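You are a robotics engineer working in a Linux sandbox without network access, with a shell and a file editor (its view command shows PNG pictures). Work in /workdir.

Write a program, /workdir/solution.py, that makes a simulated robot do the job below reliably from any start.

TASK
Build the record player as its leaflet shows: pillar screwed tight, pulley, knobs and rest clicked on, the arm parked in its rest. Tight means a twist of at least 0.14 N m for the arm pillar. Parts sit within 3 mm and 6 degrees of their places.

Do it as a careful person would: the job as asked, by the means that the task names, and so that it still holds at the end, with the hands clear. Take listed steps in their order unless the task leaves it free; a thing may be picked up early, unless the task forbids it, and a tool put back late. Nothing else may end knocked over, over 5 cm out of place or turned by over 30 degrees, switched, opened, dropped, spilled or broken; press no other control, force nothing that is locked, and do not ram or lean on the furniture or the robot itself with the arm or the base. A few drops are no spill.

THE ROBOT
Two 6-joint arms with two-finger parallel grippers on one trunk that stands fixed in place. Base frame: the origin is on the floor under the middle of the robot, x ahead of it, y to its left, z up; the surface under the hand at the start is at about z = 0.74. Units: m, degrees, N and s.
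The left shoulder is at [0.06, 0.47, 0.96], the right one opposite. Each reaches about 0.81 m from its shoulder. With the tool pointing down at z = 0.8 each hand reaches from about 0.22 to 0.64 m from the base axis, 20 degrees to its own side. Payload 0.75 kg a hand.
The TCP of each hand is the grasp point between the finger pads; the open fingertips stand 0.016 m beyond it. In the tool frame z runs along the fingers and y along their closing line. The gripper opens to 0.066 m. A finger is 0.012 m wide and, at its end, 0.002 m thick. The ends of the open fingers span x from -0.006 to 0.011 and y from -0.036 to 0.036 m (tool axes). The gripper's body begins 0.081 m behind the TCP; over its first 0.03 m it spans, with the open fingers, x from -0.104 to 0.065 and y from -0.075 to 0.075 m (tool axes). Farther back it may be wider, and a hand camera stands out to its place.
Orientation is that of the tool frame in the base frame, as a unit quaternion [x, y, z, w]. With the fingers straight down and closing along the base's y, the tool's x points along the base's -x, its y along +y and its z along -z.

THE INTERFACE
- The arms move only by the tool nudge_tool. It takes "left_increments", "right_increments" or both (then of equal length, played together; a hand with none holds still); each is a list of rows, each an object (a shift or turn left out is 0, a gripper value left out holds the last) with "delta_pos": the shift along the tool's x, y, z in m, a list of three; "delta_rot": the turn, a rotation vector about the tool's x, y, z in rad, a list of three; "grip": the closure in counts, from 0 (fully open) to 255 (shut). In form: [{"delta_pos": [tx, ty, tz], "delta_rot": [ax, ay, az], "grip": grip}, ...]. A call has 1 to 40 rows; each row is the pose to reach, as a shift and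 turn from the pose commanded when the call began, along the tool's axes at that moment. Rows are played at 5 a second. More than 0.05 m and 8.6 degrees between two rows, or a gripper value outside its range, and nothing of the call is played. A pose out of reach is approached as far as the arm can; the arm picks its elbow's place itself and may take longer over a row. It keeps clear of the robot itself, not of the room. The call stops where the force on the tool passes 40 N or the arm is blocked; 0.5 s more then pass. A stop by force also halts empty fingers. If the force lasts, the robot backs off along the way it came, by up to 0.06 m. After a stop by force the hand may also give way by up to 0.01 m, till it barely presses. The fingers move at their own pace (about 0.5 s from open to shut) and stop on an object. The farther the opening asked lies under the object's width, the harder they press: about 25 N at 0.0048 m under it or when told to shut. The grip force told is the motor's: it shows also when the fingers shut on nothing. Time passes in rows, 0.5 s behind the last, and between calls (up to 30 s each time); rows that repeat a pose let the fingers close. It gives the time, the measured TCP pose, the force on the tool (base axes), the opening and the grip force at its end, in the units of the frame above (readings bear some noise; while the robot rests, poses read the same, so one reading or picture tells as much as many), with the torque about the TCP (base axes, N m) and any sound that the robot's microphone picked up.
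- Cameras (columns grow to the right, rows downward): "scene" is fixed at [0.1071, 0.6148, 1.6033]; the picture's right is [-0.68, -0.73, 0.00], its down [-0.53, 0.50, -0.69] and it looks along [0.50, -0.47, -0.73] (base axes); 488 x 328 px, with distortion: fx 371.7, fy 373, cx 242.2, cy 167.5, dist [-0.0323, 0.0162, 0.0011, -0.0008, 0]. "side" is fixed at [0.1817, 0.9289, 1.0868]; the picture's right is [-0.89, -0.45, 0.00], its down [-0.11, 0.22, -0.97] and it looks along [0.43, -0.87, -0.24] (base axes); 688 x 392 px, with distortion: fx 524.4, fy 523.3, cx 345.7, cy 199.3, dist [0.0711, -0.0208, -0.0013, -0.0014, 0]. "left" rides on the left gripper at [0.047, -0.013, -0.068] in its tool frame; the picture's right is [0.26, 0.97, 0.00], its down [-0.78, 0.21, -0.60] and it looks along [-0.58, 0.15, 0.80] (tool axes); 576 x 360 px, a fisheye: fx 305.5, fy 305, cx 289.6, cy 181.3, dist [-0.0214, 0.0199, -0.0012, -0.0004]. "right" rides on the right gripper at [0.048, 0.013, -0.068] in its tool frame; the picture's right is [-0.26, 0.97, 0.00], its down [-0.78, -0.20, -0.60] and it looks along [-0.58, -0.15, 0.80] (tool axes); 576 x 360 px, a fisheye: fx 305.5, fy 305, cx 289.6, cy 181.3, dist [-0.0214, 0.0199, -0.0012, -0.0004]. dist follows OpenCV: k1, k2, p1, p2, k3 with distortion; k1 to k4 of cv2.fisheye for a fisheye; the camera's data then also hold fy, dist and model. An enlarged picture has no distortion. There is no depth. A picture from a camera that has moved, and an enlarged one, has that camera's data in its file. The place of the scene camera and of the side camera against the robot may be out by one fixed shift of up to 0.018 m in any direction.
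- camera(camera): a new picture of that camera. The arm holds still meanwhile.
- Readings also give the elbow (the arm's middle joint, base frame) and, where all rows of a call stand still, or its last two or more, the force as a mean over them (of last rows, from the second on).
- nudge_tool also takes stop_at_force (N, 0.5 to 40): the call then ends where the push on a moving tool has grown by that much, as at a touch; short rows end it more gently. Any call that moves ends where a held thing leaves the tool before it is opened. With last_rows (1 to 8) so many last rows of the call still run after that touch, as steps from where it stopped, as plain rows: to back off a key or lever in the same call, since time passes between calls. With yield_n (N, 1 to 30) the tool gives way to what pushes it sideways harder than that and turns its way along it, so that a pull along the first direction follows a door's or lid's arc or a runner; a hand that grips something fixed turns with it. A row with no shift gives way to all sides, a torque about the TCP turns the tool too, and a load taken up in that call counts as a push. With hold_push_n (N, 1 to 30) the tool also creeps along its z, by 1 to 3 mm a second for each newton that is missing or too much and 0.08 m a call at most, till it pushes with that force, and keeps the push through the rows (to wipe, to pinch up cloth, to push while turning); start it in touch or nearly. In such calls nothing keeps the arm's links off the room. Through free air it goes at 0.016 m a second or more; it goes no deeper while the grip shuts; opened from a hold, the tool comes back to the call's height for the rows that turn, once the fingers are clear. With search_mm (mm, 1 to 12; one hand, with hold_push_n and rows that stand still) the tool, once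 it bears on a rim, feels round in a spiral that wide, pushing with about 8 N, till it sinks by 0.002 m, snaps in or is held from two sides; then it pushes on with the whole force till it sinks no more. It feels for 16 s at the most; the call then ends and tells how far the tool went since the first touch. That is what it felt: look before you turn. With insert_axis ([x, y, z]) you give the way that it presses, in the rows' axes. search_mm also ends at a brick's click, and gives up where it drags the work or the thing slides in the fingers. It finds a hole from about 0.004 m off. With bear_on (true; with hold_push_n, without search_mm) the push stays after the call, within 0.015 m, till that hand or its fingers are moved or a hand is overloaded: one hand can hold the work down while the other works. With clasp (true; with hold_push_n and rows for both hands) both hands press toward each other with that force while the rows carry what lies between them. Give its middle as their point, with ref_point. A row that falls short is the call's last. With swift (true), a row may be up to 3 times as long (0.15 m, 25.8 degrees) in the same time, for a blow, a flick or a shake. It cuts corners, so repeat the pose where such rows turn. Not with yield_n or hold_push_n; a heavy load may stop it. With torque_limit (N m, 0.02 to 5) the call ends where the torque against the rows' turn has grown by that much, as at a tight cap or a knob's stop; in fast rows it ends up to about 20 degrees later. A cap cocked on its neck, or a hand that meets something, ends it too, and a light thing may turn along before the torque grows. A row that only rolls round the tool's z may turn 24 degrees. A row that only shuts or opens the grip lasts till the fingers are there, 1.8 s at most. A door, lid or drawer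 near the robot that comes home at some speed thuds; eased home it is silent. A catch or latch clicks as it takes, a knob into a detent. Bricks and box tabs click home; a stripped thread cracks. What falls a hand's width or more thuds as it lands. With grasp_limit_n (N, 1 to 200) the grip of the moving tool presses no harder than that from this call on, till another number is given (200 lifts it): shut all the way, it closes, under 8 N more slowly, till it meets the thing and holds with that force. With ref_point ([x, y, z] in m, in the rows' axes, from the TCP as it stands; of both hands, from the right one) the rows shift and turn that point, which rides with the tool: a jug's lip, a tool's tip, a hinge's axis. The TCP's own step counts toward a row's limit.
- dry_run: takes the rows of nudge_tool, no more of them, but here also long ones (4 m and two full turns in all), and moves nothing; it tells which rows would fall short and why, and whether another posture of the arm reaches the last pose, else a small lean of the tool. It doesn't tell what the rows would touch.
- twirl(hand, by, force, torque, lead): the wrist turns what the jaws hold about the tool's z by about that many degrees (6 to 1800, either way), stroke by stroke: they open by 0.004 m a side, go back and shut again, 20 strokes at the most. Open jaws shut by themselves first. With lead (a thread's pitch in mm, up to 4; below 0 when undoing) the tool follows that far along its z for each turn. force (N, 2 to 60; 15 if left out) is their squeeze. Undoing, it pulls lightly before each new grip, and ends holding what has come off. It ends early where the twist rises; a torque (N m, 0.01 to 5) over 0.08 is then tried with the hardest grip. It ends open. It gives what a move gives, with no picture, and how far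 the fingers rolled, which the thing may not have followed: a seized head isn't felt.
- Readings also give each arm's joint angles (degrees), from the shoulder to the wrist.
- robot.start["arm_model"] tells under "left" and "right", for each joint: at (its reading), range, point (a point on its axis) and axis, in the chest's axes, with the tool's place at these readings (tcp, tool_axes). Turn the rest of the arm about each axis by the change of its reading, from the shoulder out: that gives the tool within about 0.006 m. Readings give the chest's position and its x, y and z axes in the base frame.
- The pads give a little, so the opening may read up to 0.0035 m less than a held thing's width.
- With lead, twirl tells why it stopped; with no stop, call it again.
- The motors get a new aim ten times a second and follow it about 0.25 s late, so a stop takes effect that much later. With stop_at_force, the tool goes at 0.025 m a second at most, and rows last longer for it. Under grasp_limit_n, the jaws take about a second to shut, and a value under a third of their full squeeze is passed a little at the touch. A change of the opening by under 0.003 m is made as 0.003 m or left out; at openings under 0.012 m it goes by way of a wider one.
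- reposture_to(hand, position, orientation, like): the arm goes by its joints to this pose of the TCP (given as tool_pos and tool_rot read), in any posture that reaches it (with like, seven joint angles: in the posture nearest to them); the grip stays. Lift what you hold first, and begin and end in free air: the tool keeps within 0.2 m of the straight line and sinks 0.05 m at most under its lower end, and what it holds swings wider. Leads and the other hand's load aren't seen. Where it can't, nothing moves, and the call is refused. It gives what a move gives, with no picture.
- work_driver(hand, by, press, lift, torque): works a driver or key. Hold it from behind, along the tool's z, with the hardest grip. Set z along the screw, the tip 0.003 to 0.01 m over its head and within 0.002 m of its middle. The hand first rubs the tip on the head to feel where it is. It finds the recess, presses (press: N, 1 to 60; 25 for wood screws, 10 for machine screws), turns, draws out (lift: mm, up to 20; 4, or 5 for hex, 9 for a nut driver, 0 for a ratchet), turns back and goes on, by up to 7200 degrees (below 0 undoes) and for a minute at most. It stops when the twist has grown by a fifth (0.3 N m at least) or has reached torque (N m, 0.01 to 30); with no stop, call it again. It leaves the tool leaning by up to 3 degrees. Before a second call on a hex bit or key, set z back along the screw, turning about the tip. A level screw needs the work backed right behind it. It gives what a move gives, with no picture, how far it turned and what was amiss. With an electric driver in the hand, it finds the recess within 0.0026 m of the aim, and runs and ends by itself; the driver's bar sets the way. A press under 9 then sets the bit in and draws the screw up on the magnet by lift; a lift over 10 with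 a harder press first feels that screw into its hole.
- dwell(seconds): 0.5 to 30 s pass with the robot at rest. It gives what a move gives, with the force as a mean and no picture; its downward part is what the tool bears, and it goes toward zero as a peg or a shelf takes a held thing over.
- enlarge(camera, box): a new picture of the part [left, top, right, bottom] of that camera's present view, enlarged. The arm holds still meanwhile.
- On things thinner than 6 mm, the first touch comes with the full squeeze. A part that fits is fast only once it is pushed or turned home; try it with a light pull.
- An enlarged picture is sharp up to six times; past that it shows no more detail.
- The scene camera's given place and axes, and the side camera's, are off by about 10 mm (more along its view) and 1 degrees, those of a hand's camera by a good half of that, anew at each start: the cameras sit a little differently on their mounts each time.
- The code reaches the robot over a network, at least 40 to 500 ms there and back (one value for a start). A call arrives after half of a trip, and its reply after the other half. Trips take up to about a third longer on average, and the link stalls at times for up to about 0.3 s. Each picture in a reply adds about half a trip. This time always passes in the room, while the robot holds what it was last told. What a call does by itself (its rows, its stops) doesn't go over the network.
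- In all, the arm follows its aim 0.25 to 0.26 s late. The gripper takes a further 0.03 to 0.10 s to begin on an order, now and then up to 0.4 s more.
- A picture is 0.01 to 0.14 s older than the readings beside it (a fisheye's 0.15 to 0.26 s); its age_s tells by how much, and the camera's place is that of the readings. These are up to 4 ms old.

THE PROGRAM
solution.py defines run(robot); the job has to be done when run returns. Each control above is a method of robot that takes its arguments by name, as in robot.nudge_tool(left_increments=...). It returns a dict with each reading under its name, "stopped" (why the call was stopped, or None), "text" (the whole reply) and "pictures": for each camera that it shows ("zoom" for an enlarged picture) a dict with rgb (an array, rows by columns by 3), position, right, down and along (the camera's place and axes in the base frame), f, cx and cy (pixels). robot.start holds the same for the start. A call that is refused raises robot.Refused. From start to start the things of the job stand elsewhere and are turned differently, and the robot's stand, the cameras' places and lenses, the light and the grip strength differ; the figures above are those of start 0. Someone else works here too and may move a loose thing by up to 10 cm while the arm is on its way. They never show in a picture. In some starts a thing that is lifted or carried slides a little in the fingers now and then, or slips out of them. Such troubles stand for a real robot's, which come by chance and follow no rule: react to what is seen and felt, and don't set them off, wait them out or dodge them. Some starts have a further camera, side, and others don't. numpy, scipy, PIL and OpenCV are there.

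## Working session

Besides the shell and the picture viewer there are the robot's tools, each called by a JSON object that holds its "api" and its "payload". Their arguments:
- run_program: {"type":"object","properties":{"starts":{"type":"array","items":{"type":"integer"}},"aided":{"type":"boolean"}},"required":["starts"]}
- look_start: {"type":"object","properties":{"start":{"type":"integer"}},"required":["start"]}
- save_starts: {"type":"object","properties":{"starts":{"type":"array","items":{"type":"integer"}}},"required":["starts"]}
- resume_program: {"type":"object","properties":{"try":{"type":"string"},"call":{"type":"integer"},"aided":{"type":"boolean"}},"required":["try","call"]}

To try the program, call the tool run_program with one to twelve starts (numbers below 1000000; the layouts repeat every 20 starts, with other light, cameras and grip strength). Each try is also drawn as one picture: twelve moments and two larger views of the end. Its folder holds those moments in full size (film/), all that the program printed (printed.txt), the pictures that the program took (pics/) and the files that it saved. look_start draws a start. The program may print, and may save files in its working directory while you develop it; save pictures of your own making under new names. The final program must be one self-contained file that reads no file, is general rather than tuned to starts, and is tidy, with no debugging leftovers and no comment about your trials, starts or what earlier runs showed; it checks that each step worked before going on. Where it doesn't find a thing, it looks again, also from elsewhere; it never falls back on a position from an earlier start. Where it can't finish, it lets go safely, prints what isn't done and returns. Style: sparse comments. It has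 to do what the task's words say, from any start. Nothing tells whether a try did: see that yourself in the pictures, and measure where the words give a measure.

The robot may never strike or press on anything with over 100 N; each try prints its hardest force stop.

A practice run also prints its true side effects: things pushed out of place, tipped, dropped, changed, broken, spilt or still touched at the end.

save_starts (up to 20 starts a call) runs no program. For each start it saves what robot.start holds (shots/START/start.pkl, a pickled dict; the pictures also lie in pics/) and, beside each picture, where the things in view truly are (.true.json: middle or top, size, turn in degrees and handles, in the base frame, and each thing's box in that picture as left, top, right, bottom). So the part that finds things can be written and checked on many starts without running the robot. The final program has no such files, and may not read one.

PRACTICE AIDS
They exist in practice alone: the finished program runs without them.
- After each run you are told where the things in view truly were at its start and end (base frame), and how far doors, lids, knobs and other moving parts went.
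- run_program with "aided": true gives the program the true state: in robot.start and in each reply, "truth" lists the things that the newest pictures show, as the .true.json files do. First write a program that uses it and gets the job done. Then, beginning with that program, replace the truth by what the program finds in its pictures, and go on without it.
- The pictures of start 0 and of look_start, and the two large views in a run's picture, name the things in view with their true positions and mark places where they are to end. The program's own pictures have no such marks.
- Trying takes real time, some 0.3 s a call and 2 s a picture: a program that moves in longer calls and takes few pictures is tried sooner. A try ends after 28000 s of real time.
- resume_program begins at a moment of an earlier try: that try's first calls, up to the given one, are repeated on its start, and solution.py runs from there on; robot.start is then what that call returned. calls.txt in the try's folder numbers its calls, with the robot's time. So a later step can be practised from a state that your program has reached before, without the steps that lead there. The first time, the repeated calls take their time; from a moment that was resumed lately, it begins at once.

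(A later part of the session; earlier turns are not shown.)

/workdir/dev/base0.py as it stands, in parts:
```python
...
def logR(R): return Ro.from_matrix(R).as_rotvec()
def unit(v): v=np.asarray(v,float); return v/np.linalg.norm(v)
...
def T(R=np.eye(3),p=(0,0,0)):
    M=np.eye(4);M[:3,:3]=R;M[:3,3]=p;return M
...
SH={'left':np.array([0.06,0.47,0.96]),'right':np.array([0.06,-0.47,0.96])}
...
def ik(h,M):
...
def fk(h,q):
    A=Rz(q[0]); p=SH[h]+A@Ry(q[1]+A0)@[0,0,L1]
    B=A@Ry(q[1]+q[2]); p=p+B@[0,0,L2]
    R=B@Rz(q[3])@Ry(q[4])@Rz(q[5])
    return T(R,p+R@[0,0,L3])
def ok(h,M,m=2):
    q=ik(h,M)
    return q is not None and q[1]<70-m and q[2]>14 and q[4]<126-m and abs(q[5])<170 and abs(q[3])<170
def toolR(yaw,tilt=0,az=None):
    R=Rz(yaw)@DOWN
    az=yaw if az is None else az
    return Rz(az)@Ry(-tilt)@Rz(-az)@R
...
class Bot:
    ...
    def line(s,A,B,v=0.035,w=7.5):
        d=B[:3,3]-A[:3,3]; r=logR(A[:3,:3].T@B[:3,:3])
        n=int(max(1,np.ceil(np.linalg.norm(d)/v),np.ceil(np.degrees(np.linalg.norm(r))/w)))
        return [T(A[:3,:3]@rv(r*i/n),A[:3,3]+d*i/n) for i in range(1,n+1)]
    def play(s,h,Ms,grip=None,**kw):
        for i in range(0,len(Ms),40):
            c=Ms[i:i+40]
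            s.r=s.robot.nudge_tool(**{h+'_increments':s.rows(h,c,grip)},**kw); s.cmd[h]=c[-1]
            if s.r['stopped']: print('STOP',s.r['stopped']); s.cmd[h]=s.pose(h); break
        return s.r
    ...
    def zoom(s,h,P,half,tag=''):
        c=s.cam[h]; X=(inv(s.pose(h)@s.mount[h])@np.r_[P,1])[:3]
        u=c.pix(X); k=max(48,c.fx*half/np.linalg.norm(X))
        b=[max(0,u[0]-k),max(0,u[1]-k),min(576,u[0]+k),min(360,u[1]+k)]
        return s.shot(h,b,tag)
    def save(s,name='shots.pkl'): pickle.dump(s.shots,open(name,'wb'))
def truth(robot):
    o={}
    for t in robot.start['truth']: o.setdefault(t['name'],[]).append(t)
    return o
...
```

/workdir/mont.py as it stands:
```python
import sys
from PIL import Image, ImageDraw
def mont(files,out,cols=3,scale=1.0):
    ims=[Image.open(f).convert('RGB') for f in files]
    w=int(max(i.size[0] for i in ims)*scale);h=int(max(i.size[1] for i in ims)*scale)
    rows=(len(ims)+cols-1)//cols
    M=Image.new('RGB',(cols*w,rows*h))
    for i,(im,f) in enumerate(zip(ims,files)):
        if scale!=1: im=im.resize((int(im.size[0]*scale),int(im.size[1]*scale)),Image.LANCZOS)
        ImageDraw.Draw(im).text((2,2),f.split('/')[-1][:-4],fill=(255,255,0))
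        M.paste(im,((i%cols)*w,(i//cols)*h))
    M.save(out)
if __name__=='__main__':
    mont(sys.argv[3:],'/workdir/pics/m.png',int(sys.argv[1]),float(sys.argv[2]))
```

View /workdir/pics/m.png

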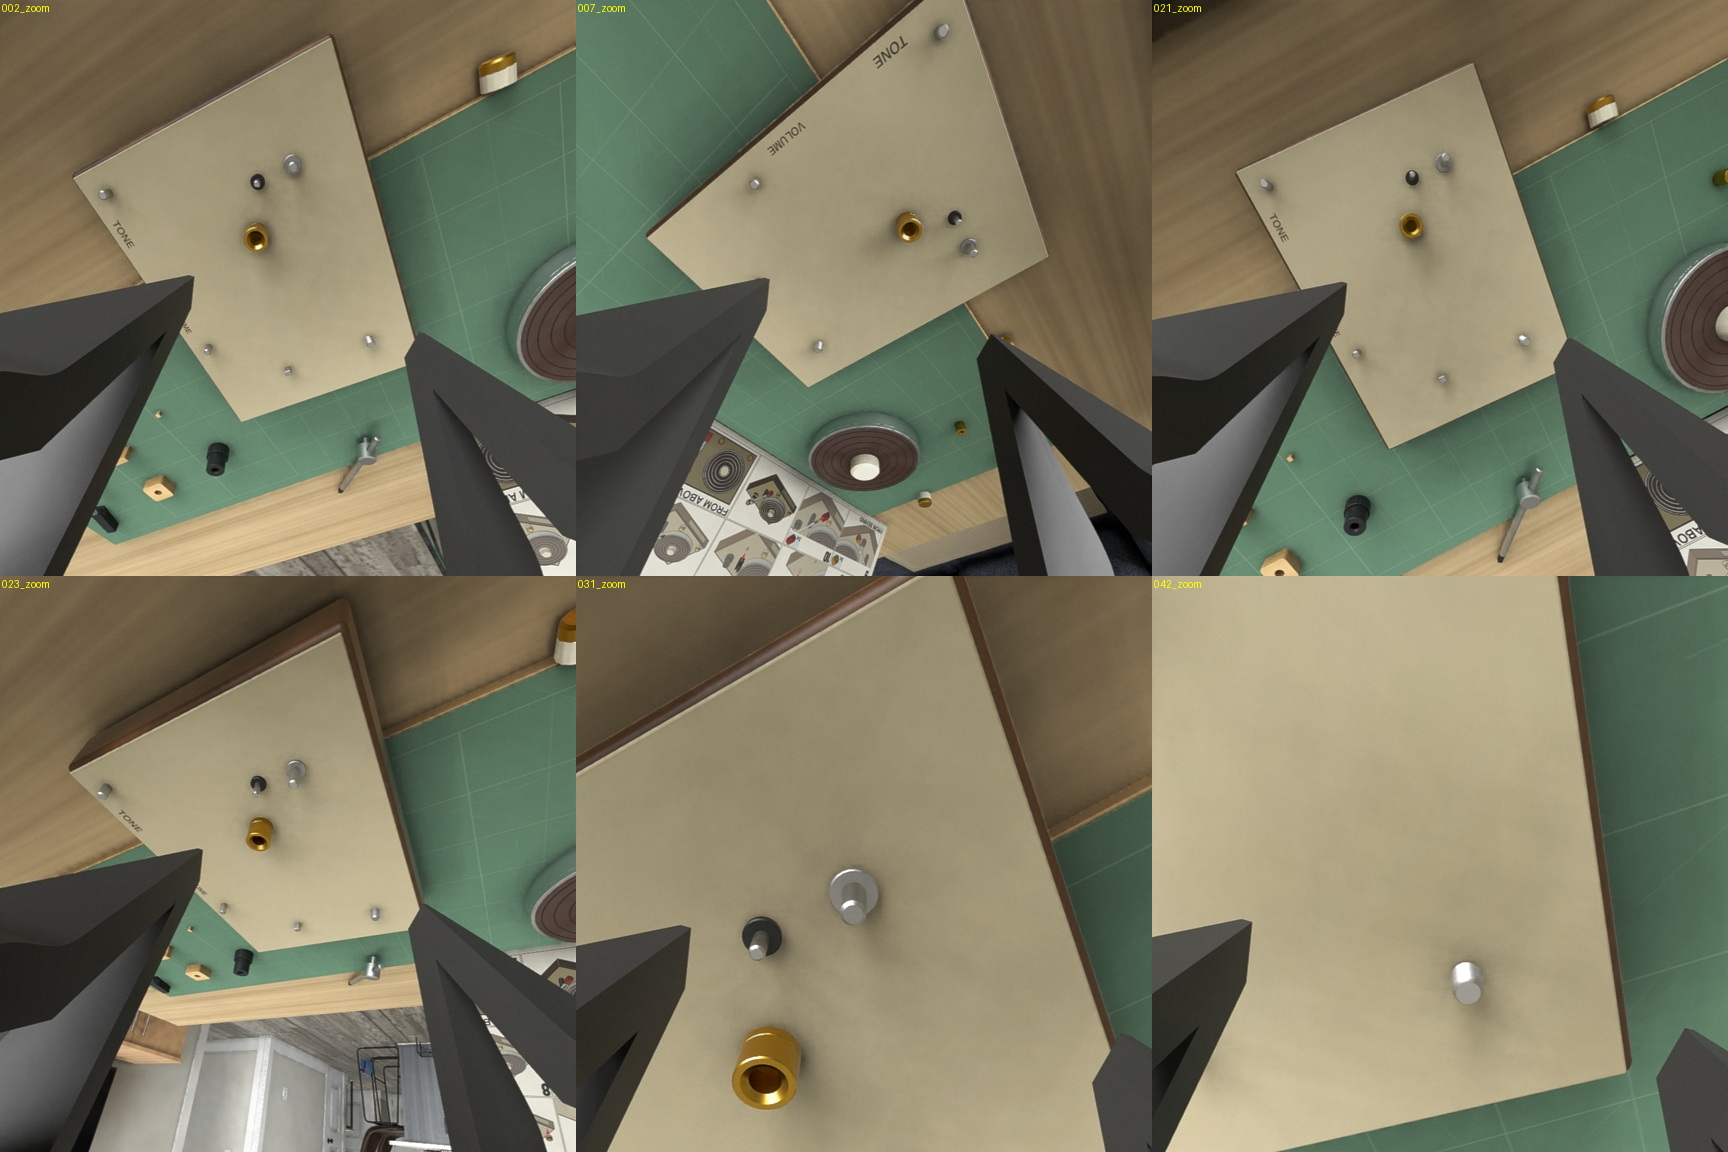

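```bash
cd /workdir; python3 mont.py 4 0.7 $(ls runs/004_start6/pics/*zoom.png | tail -12) $(ls runs/004_start2/pics/*zoom.png)
```

```text
(no output)
```

View /workdir/pics/m.png

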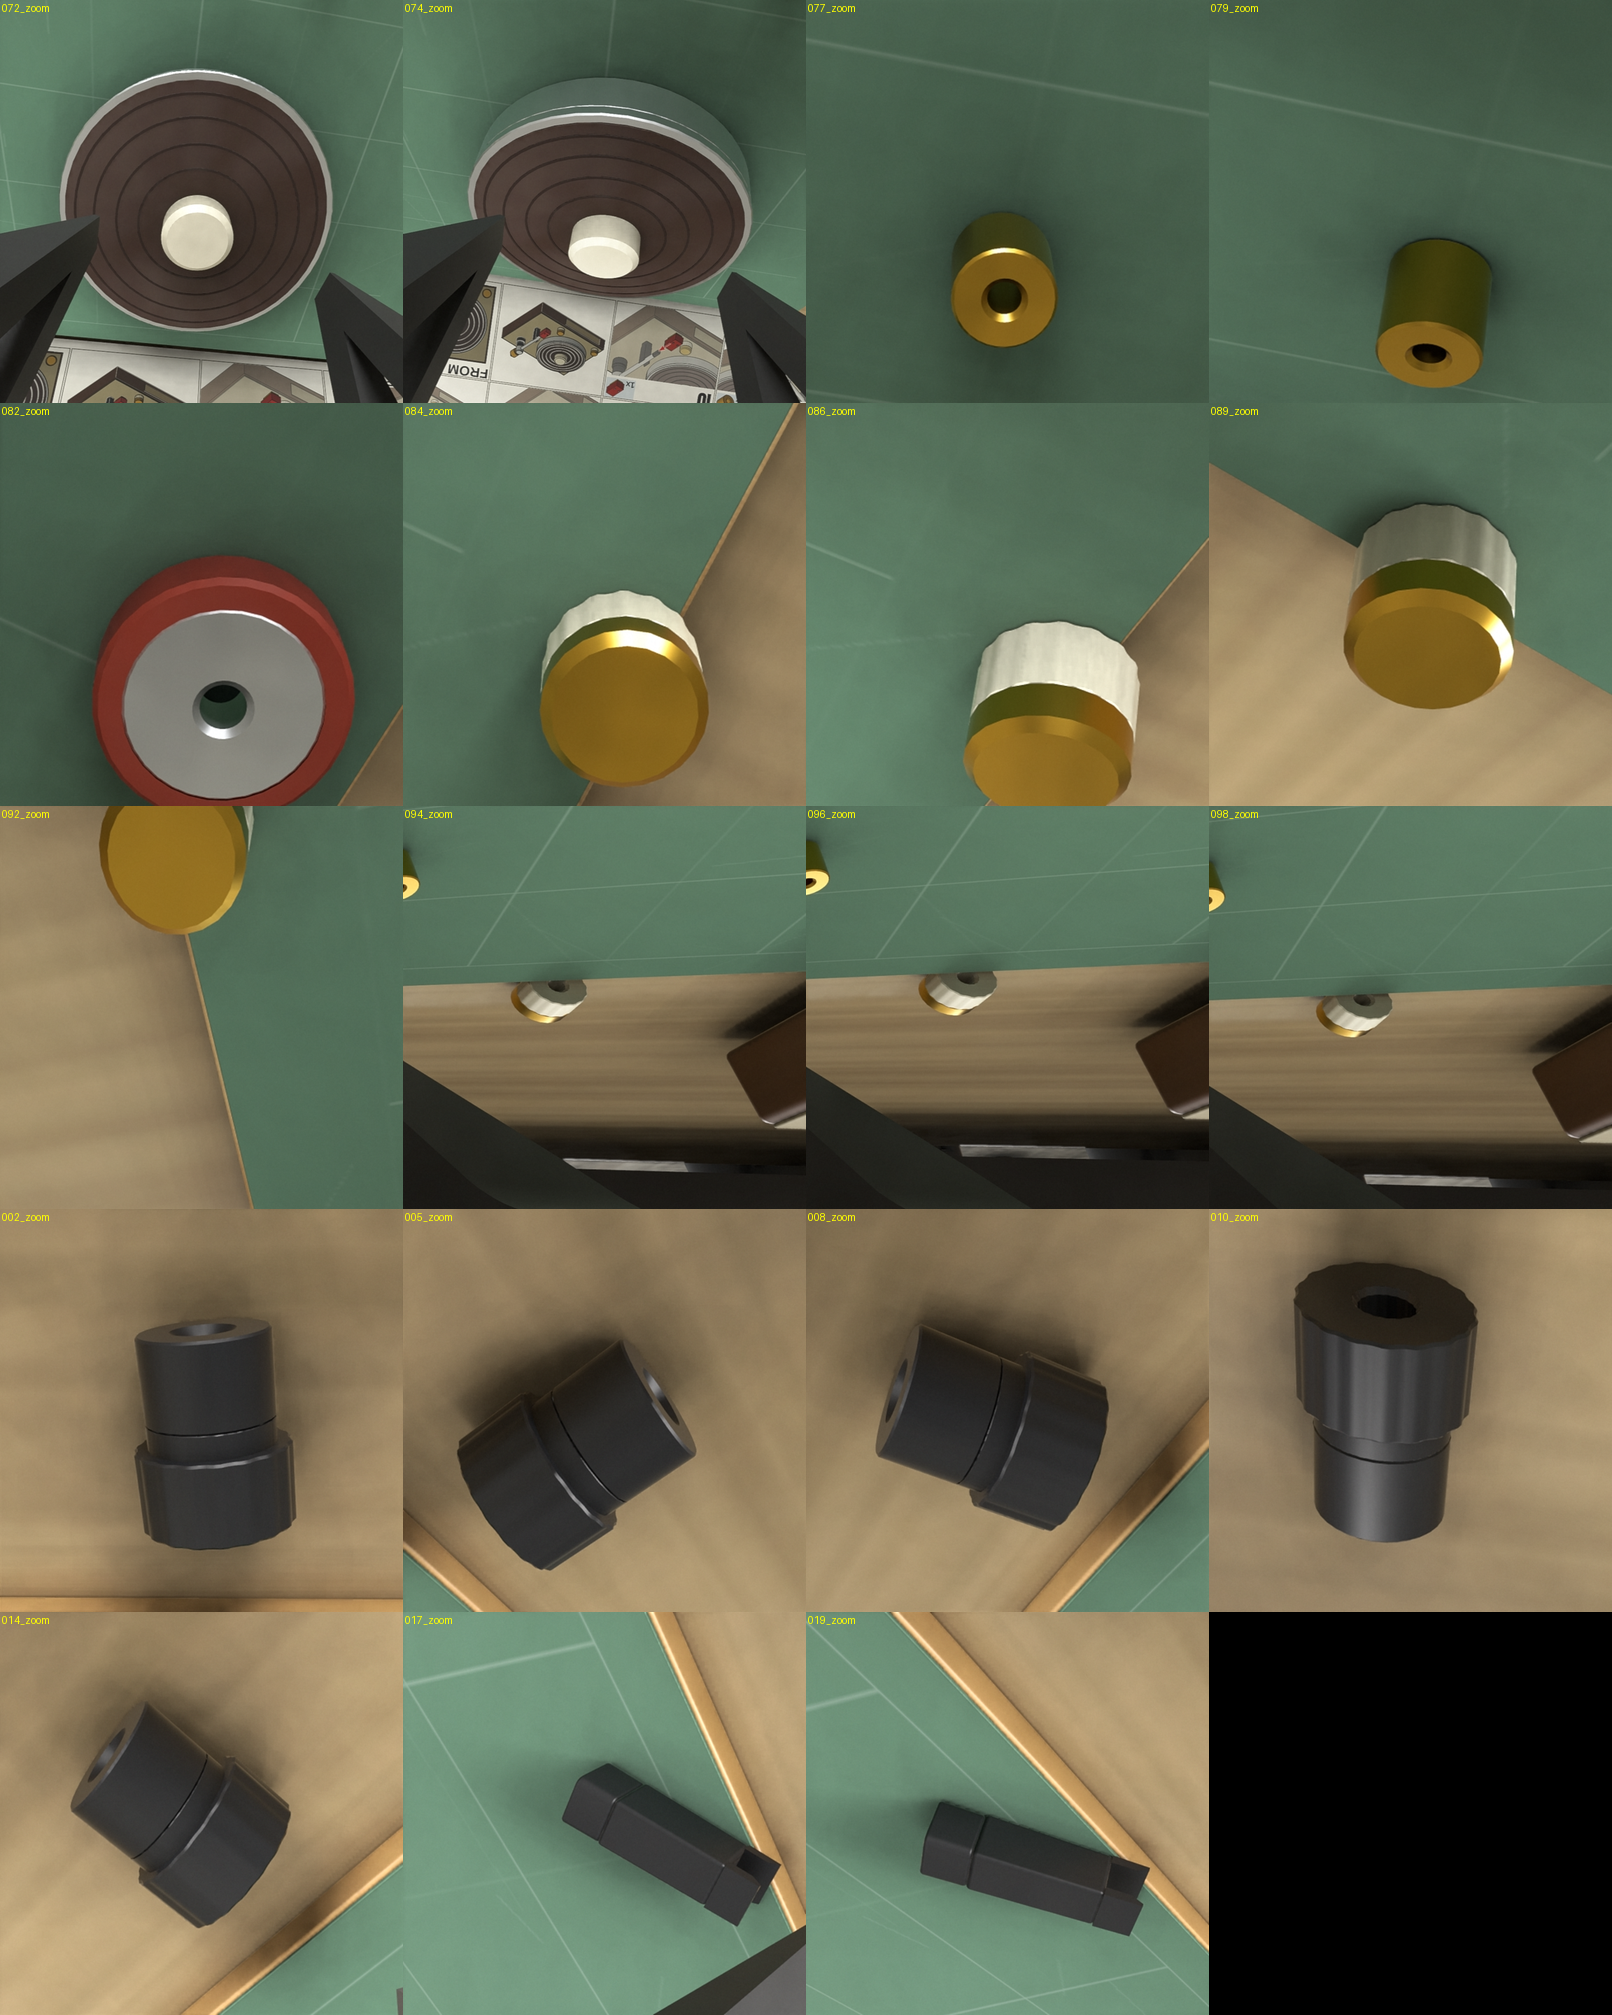

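```bash
cd /workdir; cat >> dev/base0.py <<'EOF'
def jpath(h,A,B,v=0.045,w=8.0):
    a,b=ik(h,A),ik(h,B)
    for n in range(1,200):
        Ms=[fk(h,a+(b-a)*i/n) for i in range(n+1)]
        if all(np.linalg.norm(x[:3,3]-y[:3,3])<v and np.degrees(np.linalg.norm(logR(x[:3,:3].T@y[:3,:3])))<w for x,y in zip(Ms,Ms[1:])): return Ms[1:]
def travel(b,h,M,zs=0.87,hold=3,grip=None):
    A=b.cmd[h].copy(); A[2,3]=max(A[2,3],zs); B=M.copy(); B[2,3]=max(B[2,3],zs)
    return b.play(h,b.line(b.cmd[h],A)+jpath(h,A,B)+b.line(B,M)+[M]*hold,grip)
EOF
sed -i 's/q\[4\]<126-m/12<q[4]<126-m/' dev/base0.py
cat > solution.py <<'EOF'
import sys; sys.path.insert(0,'/workdir/dev')
from base0 import *
def run(robot):
    b=Bot(robot); tr=truth(robot)
    def orbit(h,P,d,views,half,tag,zmin=0.83):
        for yaw,tilt in views:
            az=np.degrees(np.arctan2(*(P-SH[h])[1::-1]))
            R=toolR(az+yaw,tilt)
            m=b.mount[h]; ray=m[:3,:3]@unit([0,-0.25,1])
            M=T(R,P-R@(m[:3,3]+d*ray))
            if M[2,3]<zmin or not ok(h,M): print('skip',tag,yaw,tilt,M[:3,3]); continue
            travel(b,h,M)
            for hf in half: b.zoom(h,P,hf,tag)
    pl=np.array(tr['player plinth'][0]['centre'])
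    def C(n,i=0): return np.array(tr[n][i]['centre'])
    key=round(pl[0],3)
    V=[(0,0),(0,35),(60,30),(-60,30),(120,25),(-120,25),(165,25)]
    for n in {0.505:['pickup head'],0.544:['arm rest','balance weight'],0.489:['pickup head'],0.5:[]}[key]:
        orbit('right',C(n),0.15,V,[0.035],n.split()[1],0.8)
    orbit('right',C('tone arm'),0.2,V,[0.1],'arm',0.8)
    a=np.radians(tr['tone arm'][0]['yaw']+90); u=np.array([np.cos(a),np.sin(a),0])
    for s in (-1,1): orbit('right',C('tone arm')+s*0.055*u,0.15,[(0,10),(80,30),(-80,30)],[0.04],'armend',0.8)
    b.save()
EOF
```

```text
(no output)
```

{"api": "run_program", "payload": {"starts": [18,7,16,11], "aided": true}}

```text
start 18: the program ran to its end; ended at 103 s after 35 calls; force stops 0; side effects: none; picture: runs/005_start18/film.png
truly, at the start (base frame, m): player plinth middle [0.505, -0.055, 0.779], turned -91.0 degrees; idler wheel middle [0.389, 0.418, 0.755], turned -159.0 degrees; turntable platter middle [0.586, 0.252, 0.77], turned -90.0 degrees; tone arm middle [0.508, -0.301, 0.76], turned 166.0 degrees; balance weight middle [0.561, -0.358, 0.762], turned -90.0 degrees; pickup head middle [0.524, -0.463, 0.756], turned -1.0 degrees; motor pulley middle [0.373, -0.077, 0.757], turned 96.0 degrees; arm pillar middle [0.371, 0.055, 0.766], turned -170.0 degrees; arm rest middle [0.561, -0.458, 0.747], turned -96.0 degrees; control knob middle [0.386, 0.187, 0.758], turned 147.0 degrees; control knob middle [0.435, 0.141, 0.758], turned -104.0 degrees; green work board middle [0.531, -0.008, 0.754], turned -90.0 degrees
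truly, at the end (base frame, m): player plinth middle [0.505, -0.055, 0.779], turned -91.0 degrees; idler wheel middle [0.389, 0.418, 0.755], turned -159.0 degrees; turntable platter middle [0.586, 0.252, 0.77], turned -90.0 degrees; tone arm middle [0.508, -0.301, 0.76], turned 166.0 degrees; balance weight middle [0.561, -0.358, 0.762], turned -90.0 degrees; pickup head middle [0.524, -0.463, 0.756], turned -1.0 degrees; motor pulley middle [0.373, -0.077, 0.757], turned 96.0 degrees; arm pillar middle [0.371, 0.055, 0.766], turned -170.0 degrees; arm rest middle [0.561, -0.458, 0.747], turned -96.0 degrees; control knob middle [0.386, 0.187, 0.758], turned 147.0 degrees; control knob middle [0.435, 0.141, 0.758], turned -104.0 degrees; green work board middle [0.531, -0.008, 0.754], turned -90.0 degrees
skip head 0 35 [ 0.4776 -0.4613  0.8089]
skip arm 0 35 [ 0.423  -0.3252  0.84  ]
skip arm 165 25 [ 0.5812 -0.3012  0.8541]

start 7: the program ran to its end; ended at 97 s after 34 calls; force stops 0; side effects: none; picture: runs/005_start7/film.png
truly, at the start (base frame, m): player plinth middle [0.544, -0.012, 0.779], turned -164.0 degrees; idler wheel middle [0.394, 0.395, 0.755], turned -154.0 degrees; turntable platter middle [0.572, 0.234, 0.77], turned -73.0 degrees; tone arm middle [0.624, -0.284, 0.764], turned -98.0 degrees; balance weight middle [0.565, -0.36, 0.762], turned -90.0 degrees; pickup head middle [0.647, -0.386, 0.759], turned -83.0 degrees; motor pulley middle [0.362, 0.079, 0.746], turned -90.0 degrees; arm pillar middle [0.494, -0.305, 0.766], turned 123.0 degrees; arm rest middle [0.385, -0.278, 0.757], turned 96.0 degrees; control knob middle [0.418, 0.282, 0.758], turned 18.0 degrees; control knob middle [0.358, 0.182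, 0.753], turned 16.0 degrees; green work board middle [0.535, -0.01, 0.754], turned -90.0 degrees
truly, at the end (base frame, m): player plinth middle [0.544, -0.012, 0.779], turned -164.0 degrees; idler wheel middle [0.394, 0.395, 0.755], turned -154.0 degrees; turntable platter middle [0.572, 0.234, 0.77], turned -73.0 degrees; tone arm middle [0.624, -0.284, 0.764], turned -98.0 degrees; balance weight middle [0.565, -0.36, 0.762], turned -90.0 degrees; pickup head middle [0.647, -0.386, 0.759], turned -83.0 degrees; motor pulley middle [0.362, 0.079, 0.746], turned -90.0 degrees; arm pillar middle [0.494, -0.305, 0.766], turned 123.0 degrees; arm rest middle [0.385, -0.278, 0.757], turned 96.0 degrees; control knob middle [0.418, 0.282, 0.758], turned 18.0 degrees; control knob middle [0.358, 0.182, 0.753], turned 16.0 degrees; green work board middle [0.535, -0.01, 0.754], turned -90.0 degrees
skip rest 0 35 [ 0.3432 -0.2994  0.8102]
skip rest 165 25 [ 0.4213 -0.2708  0.8175]
skip weight 0 35 [ 0.5186 -0.3672  0.8152]
skip weight 165 25 [ 0.6018 -0.3646  0.8225]
skip arm 0 35 [ 0.5374 -0.3043  0.8443]
skip arm 120 25 [ 0.6734 -0.3386  0.8585]
skip arm -120 25 [ 0.6466 -0.2139  0.8585]
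skip arm 165 25 [ 0.6976 -0.2877  0.8585]
skip armend 80 30 [ 0.6801 -0.3338  0.821 ]
skip armend -80 30 [ 0.6625 -0.2526  0.821 ]

start 16: the program ran to its end; ended at 105 s after 35 calls; force stops 0; side effects: none; picture: runs/005_start16/film.png
truly, at the start (base frame, m): player plinth middle [0.489, 0.072, 0.779], turned -91.0 degrees; idler wheel middle [0.43, 0.446, 0.755], turned 119.0 degrees; turntable platter middle [0.579, 0.391, 0.77], turned 144.0 degrees; tone arm middle [0.475, -0.203, 0.766], turned 80.0 degrees; balance weight middle [0.55, -0.279, 0.762], turned -91.0 degrees; pickup head middle [0.469, -0.331, 0.759], turned 156.0 degrees; motor pulley middle [0.385, 0.267, 0.757], turned -129.0 degrees; arm pillar middle [0.605, -0.093, 0.766], turned 39.0 degrees; arm rest middle [0.555, -0.079, 0.757], turned -146.0 degrees; control knob middle [0.363, 0.164, 0.758], turned 48.0 degrees; control knob middle [0.366, 0.336, 0.758], turned 13.0 degrees; green work board middle [0.524, 0.071, 0.754], turned -91.0 degrees; record player kit leaflet middle [0.803, 0.37, 0.873], turned -90.0 degrees
truly, at the end (base frame, m): player plinth middle [0.489, 0.072, 0.779], turned -91.0 degrees; idler wheel middle [0.43, 0.446, 0.755], turned 119.0 degrees; turntable platter middle [0.579, 0.391, 0.77], turned 144.0 degrees; tone arm middle [0.475, -0.203, 0.766], turned 80.0 degrees; balance weight middle [0.55, -0.279, 0.762], turned -91.0 degrees; pickup head middle [0.469, -0.331, 0.759], turned 156.0 degrees; motor pulley middle [0.385, 0.267, 0.757], turned -129.0 degrees; arm pillar middle [0.605, -0.093, 0.766], turned 39.0 degrees; arm rest middle [0.555, -0.079, 0.757], turned -146.0 degrees; control knob middle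 [0.363, 0.164, 0.758], turned 48.0 degrees; control knob middle [0.366, 0.336, 0.758], turned 13.0 degrees; green work board middle [0.524, 0.071, 0.754], turned -91.0 degrees; record player kit leaflet middle [0.803, 0.37, 0.873], turned -90.0 degrees
skip head 0 35 [ 0.4244 -0.3439  0.8125]
skip arm 0 35 [ 0.3972 -0.2447  0.8467]
skip arm 165 25 [ 0.5463 -0.1875  0.8608]

start 11: the program ran to its end; ended at 60 s after 22 calls; force stops 0; side effects: none; picture: runs/005_start11/film.png
truly, at the start (base frame, m): player plinth middle [0.5, 0.09, 0.779], turned -90.0 degrees; idler wheel middle [0.364, 0.178, 0.753], turned 74.0 degrees; turntable platter middle [0.577, 0.392, 0.77], turned -40.0 degrees; tone arm middle [0.404, -0.148, 0.758], turned 155.0 degrees; balance weight middle [0.565, -0.26, 0.762], turned -90.0 degrees; pickup head middle [0.667, -0.079, 0.759], turned 36.0 degrees; motor pulley middle [0.631, 0.177, 0.757], turned 29.0 degrees; arm pillar middle [0.651, 0.129, 0.766], turned 83.0 degrees; arm rest middle [0.378, -0.029, 0.757], turned -176.0 degrees; control knob middle [0.442, 0.349, 0.758], turned 118.0 degrees; control knob middle [0.391, 0.293, 0.758], turned 139.0 degrees; green work board middle [0.535, 0.09, 0.754], turned -90.0 degrees
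truly, at the end (base frame, m): player plinth middle [0.5, 0.09, 0.779], turned -90.0 degrees; idler wheel middle [0.364, 0.178, 0.753], turned 74.0 degrees; turntable platter middle [0.577, 0.392, 0.77], turned -40.0 degrees; tone arm middle [0.404, -0.148, 0.758], turned 155.0 degrees; balance weight middle [0.565, -0.26, 0.762], turned -90.0 degrees; pickup head middle [0.667, -0.079, 0.759], turned 36.0 degrees; motor pulley middle [0.631, 0.177, 0.757], turned 29.0 degrees; arm pillar middle [0.651, 0.129, 0.766], turned 83.0 degrees; arm rest middle [0.378, -0.029, 0.757], turned -176.0 degrees; control knob middle [0.442, 0.349, 0.758], turned 118.0 degrees; control knob middle [0.391, 0.293, 0.758], turned 139.0 degrees; green work board middle [0.535, 0.09, 0.754], turned -90.0 degrees
skip arm 0 35 [ 0.3348 -0.2037  0.8376]
skip arm 165 25 [ 0.4719 -0.1192  0.8518]
```

```bash
cd /workdir; ls runs; python3 mont.py 4 0.7 $(ls runs/005_start18/pics/*zoom.png | sed -n '1,8p;12,17p') $(ls runs/005_start16/pics/*zoom.png | sed -n '1,6p')
```

```text
002_start0
003_start0
004_start18
004_start2
004_start6
005_start11
005_start16
005_start18
005_start7
```

View /workdir/pics/m.png

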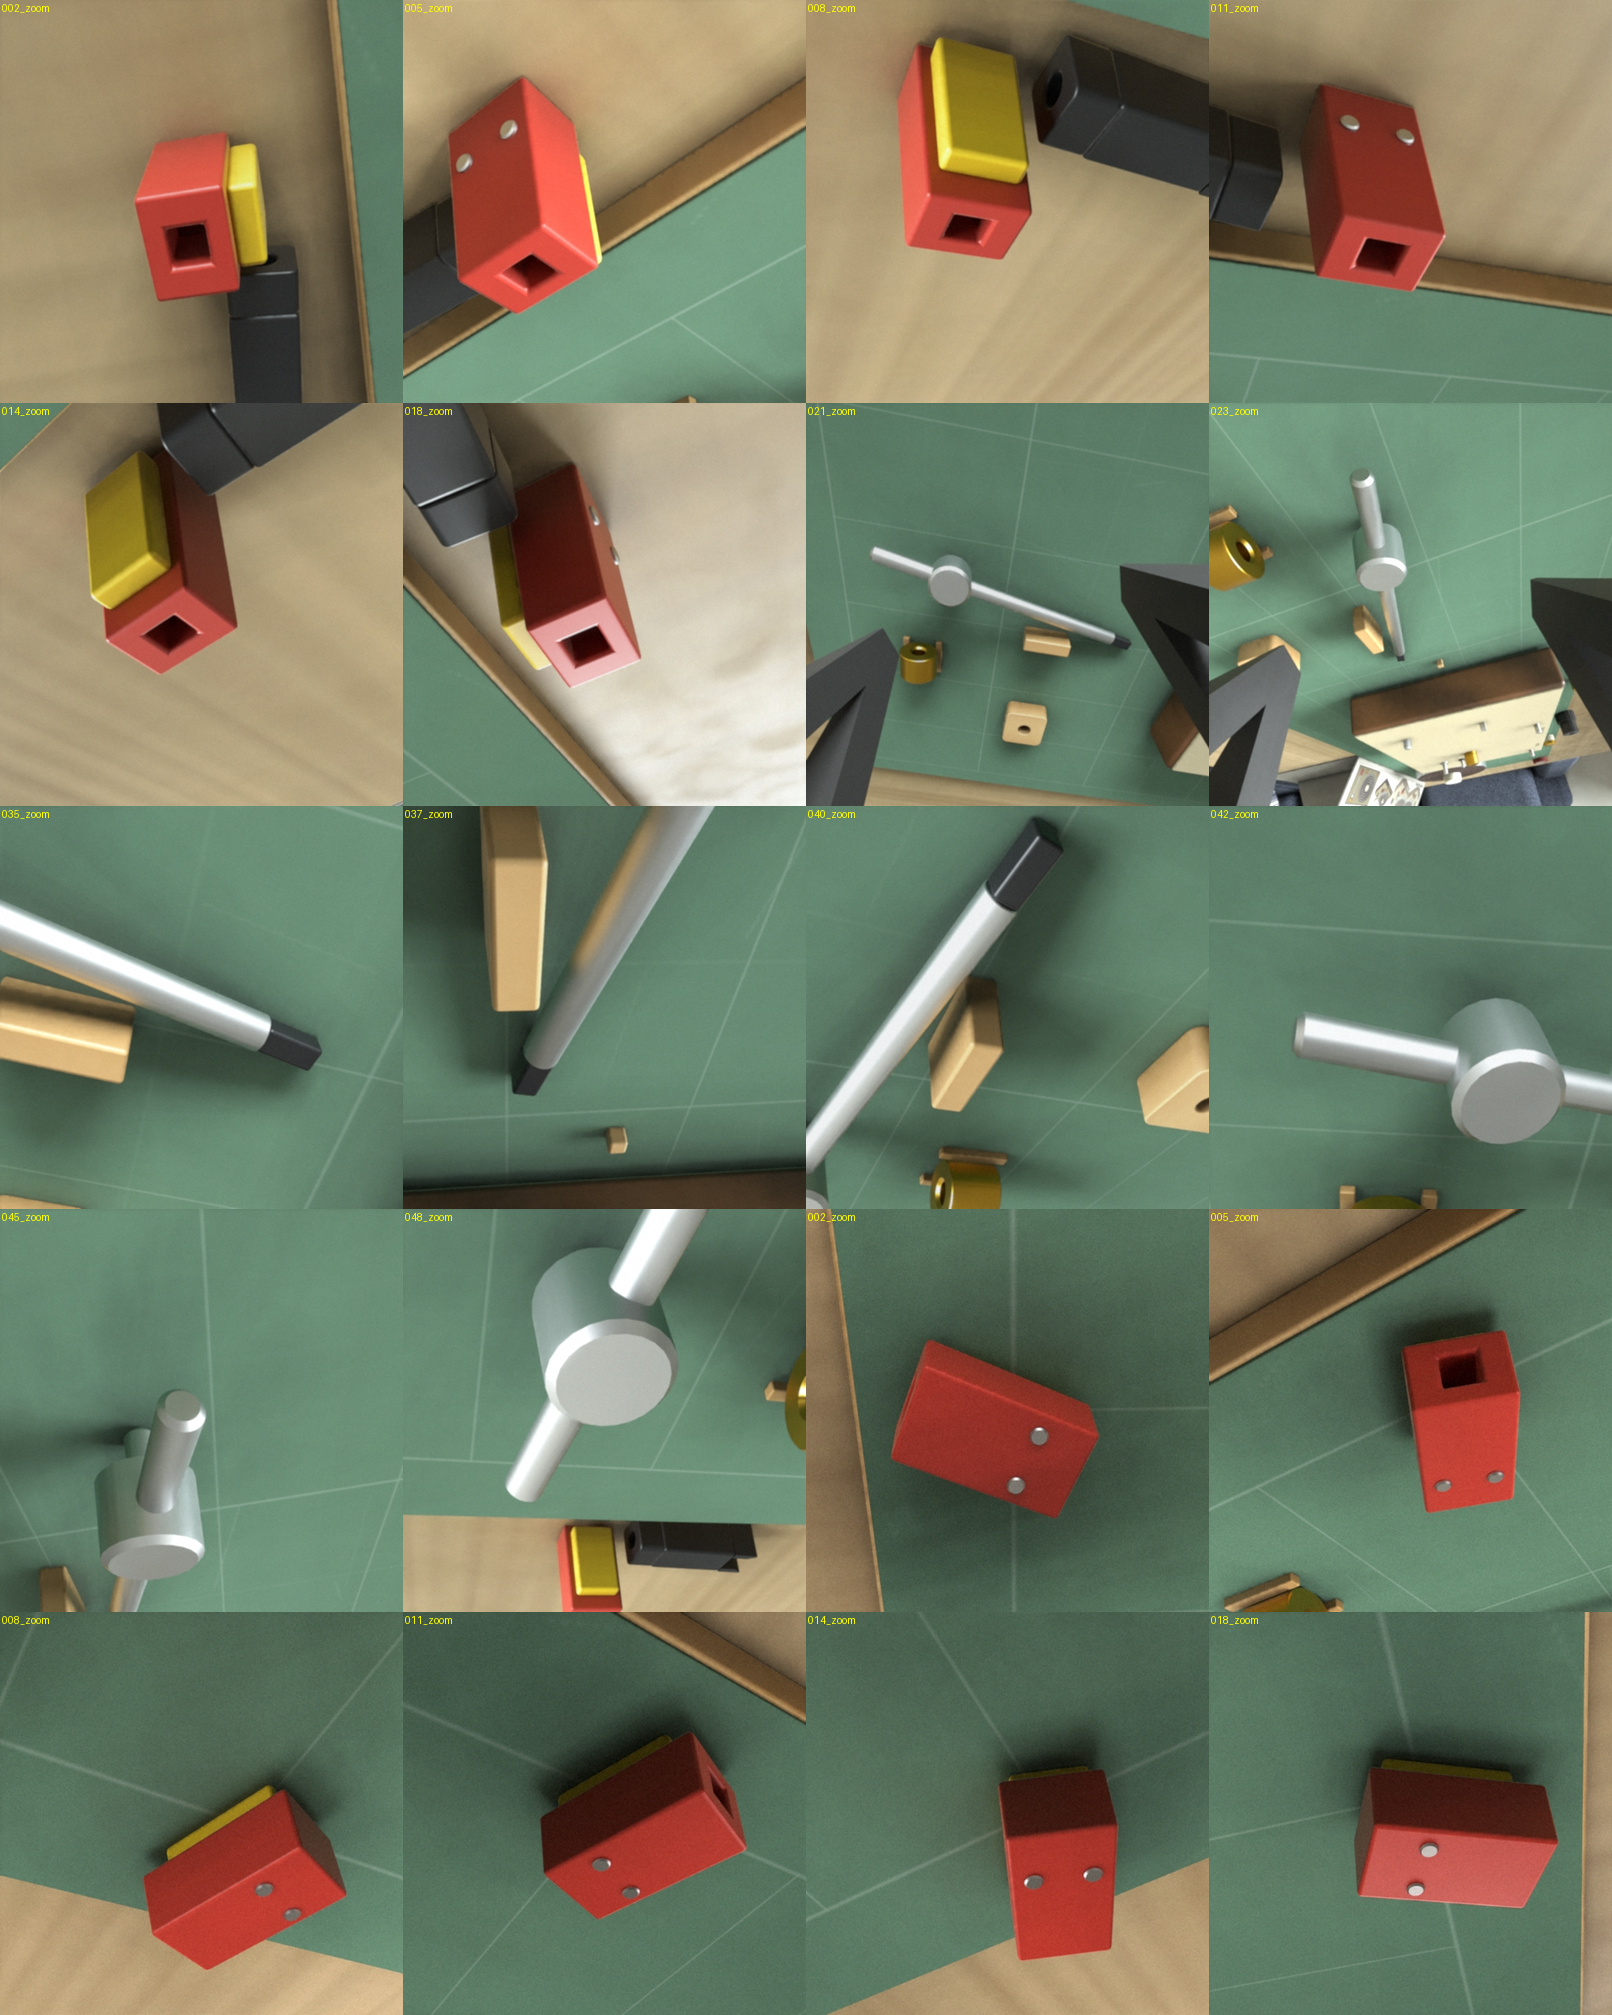

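```bash
cd /workdir; python3 mont.py 4 0.7 $(ls runs/005_start7/pics/*zoom.png | sed -n '1,11p') $(ls runs/005_start11/pics/*zoom.png | sed -n '1,2p;6p;9,11p') $(ls runs/005_start16/pics/*zoom.png | sed -n '7,9p')
```

```text
(no output)
```

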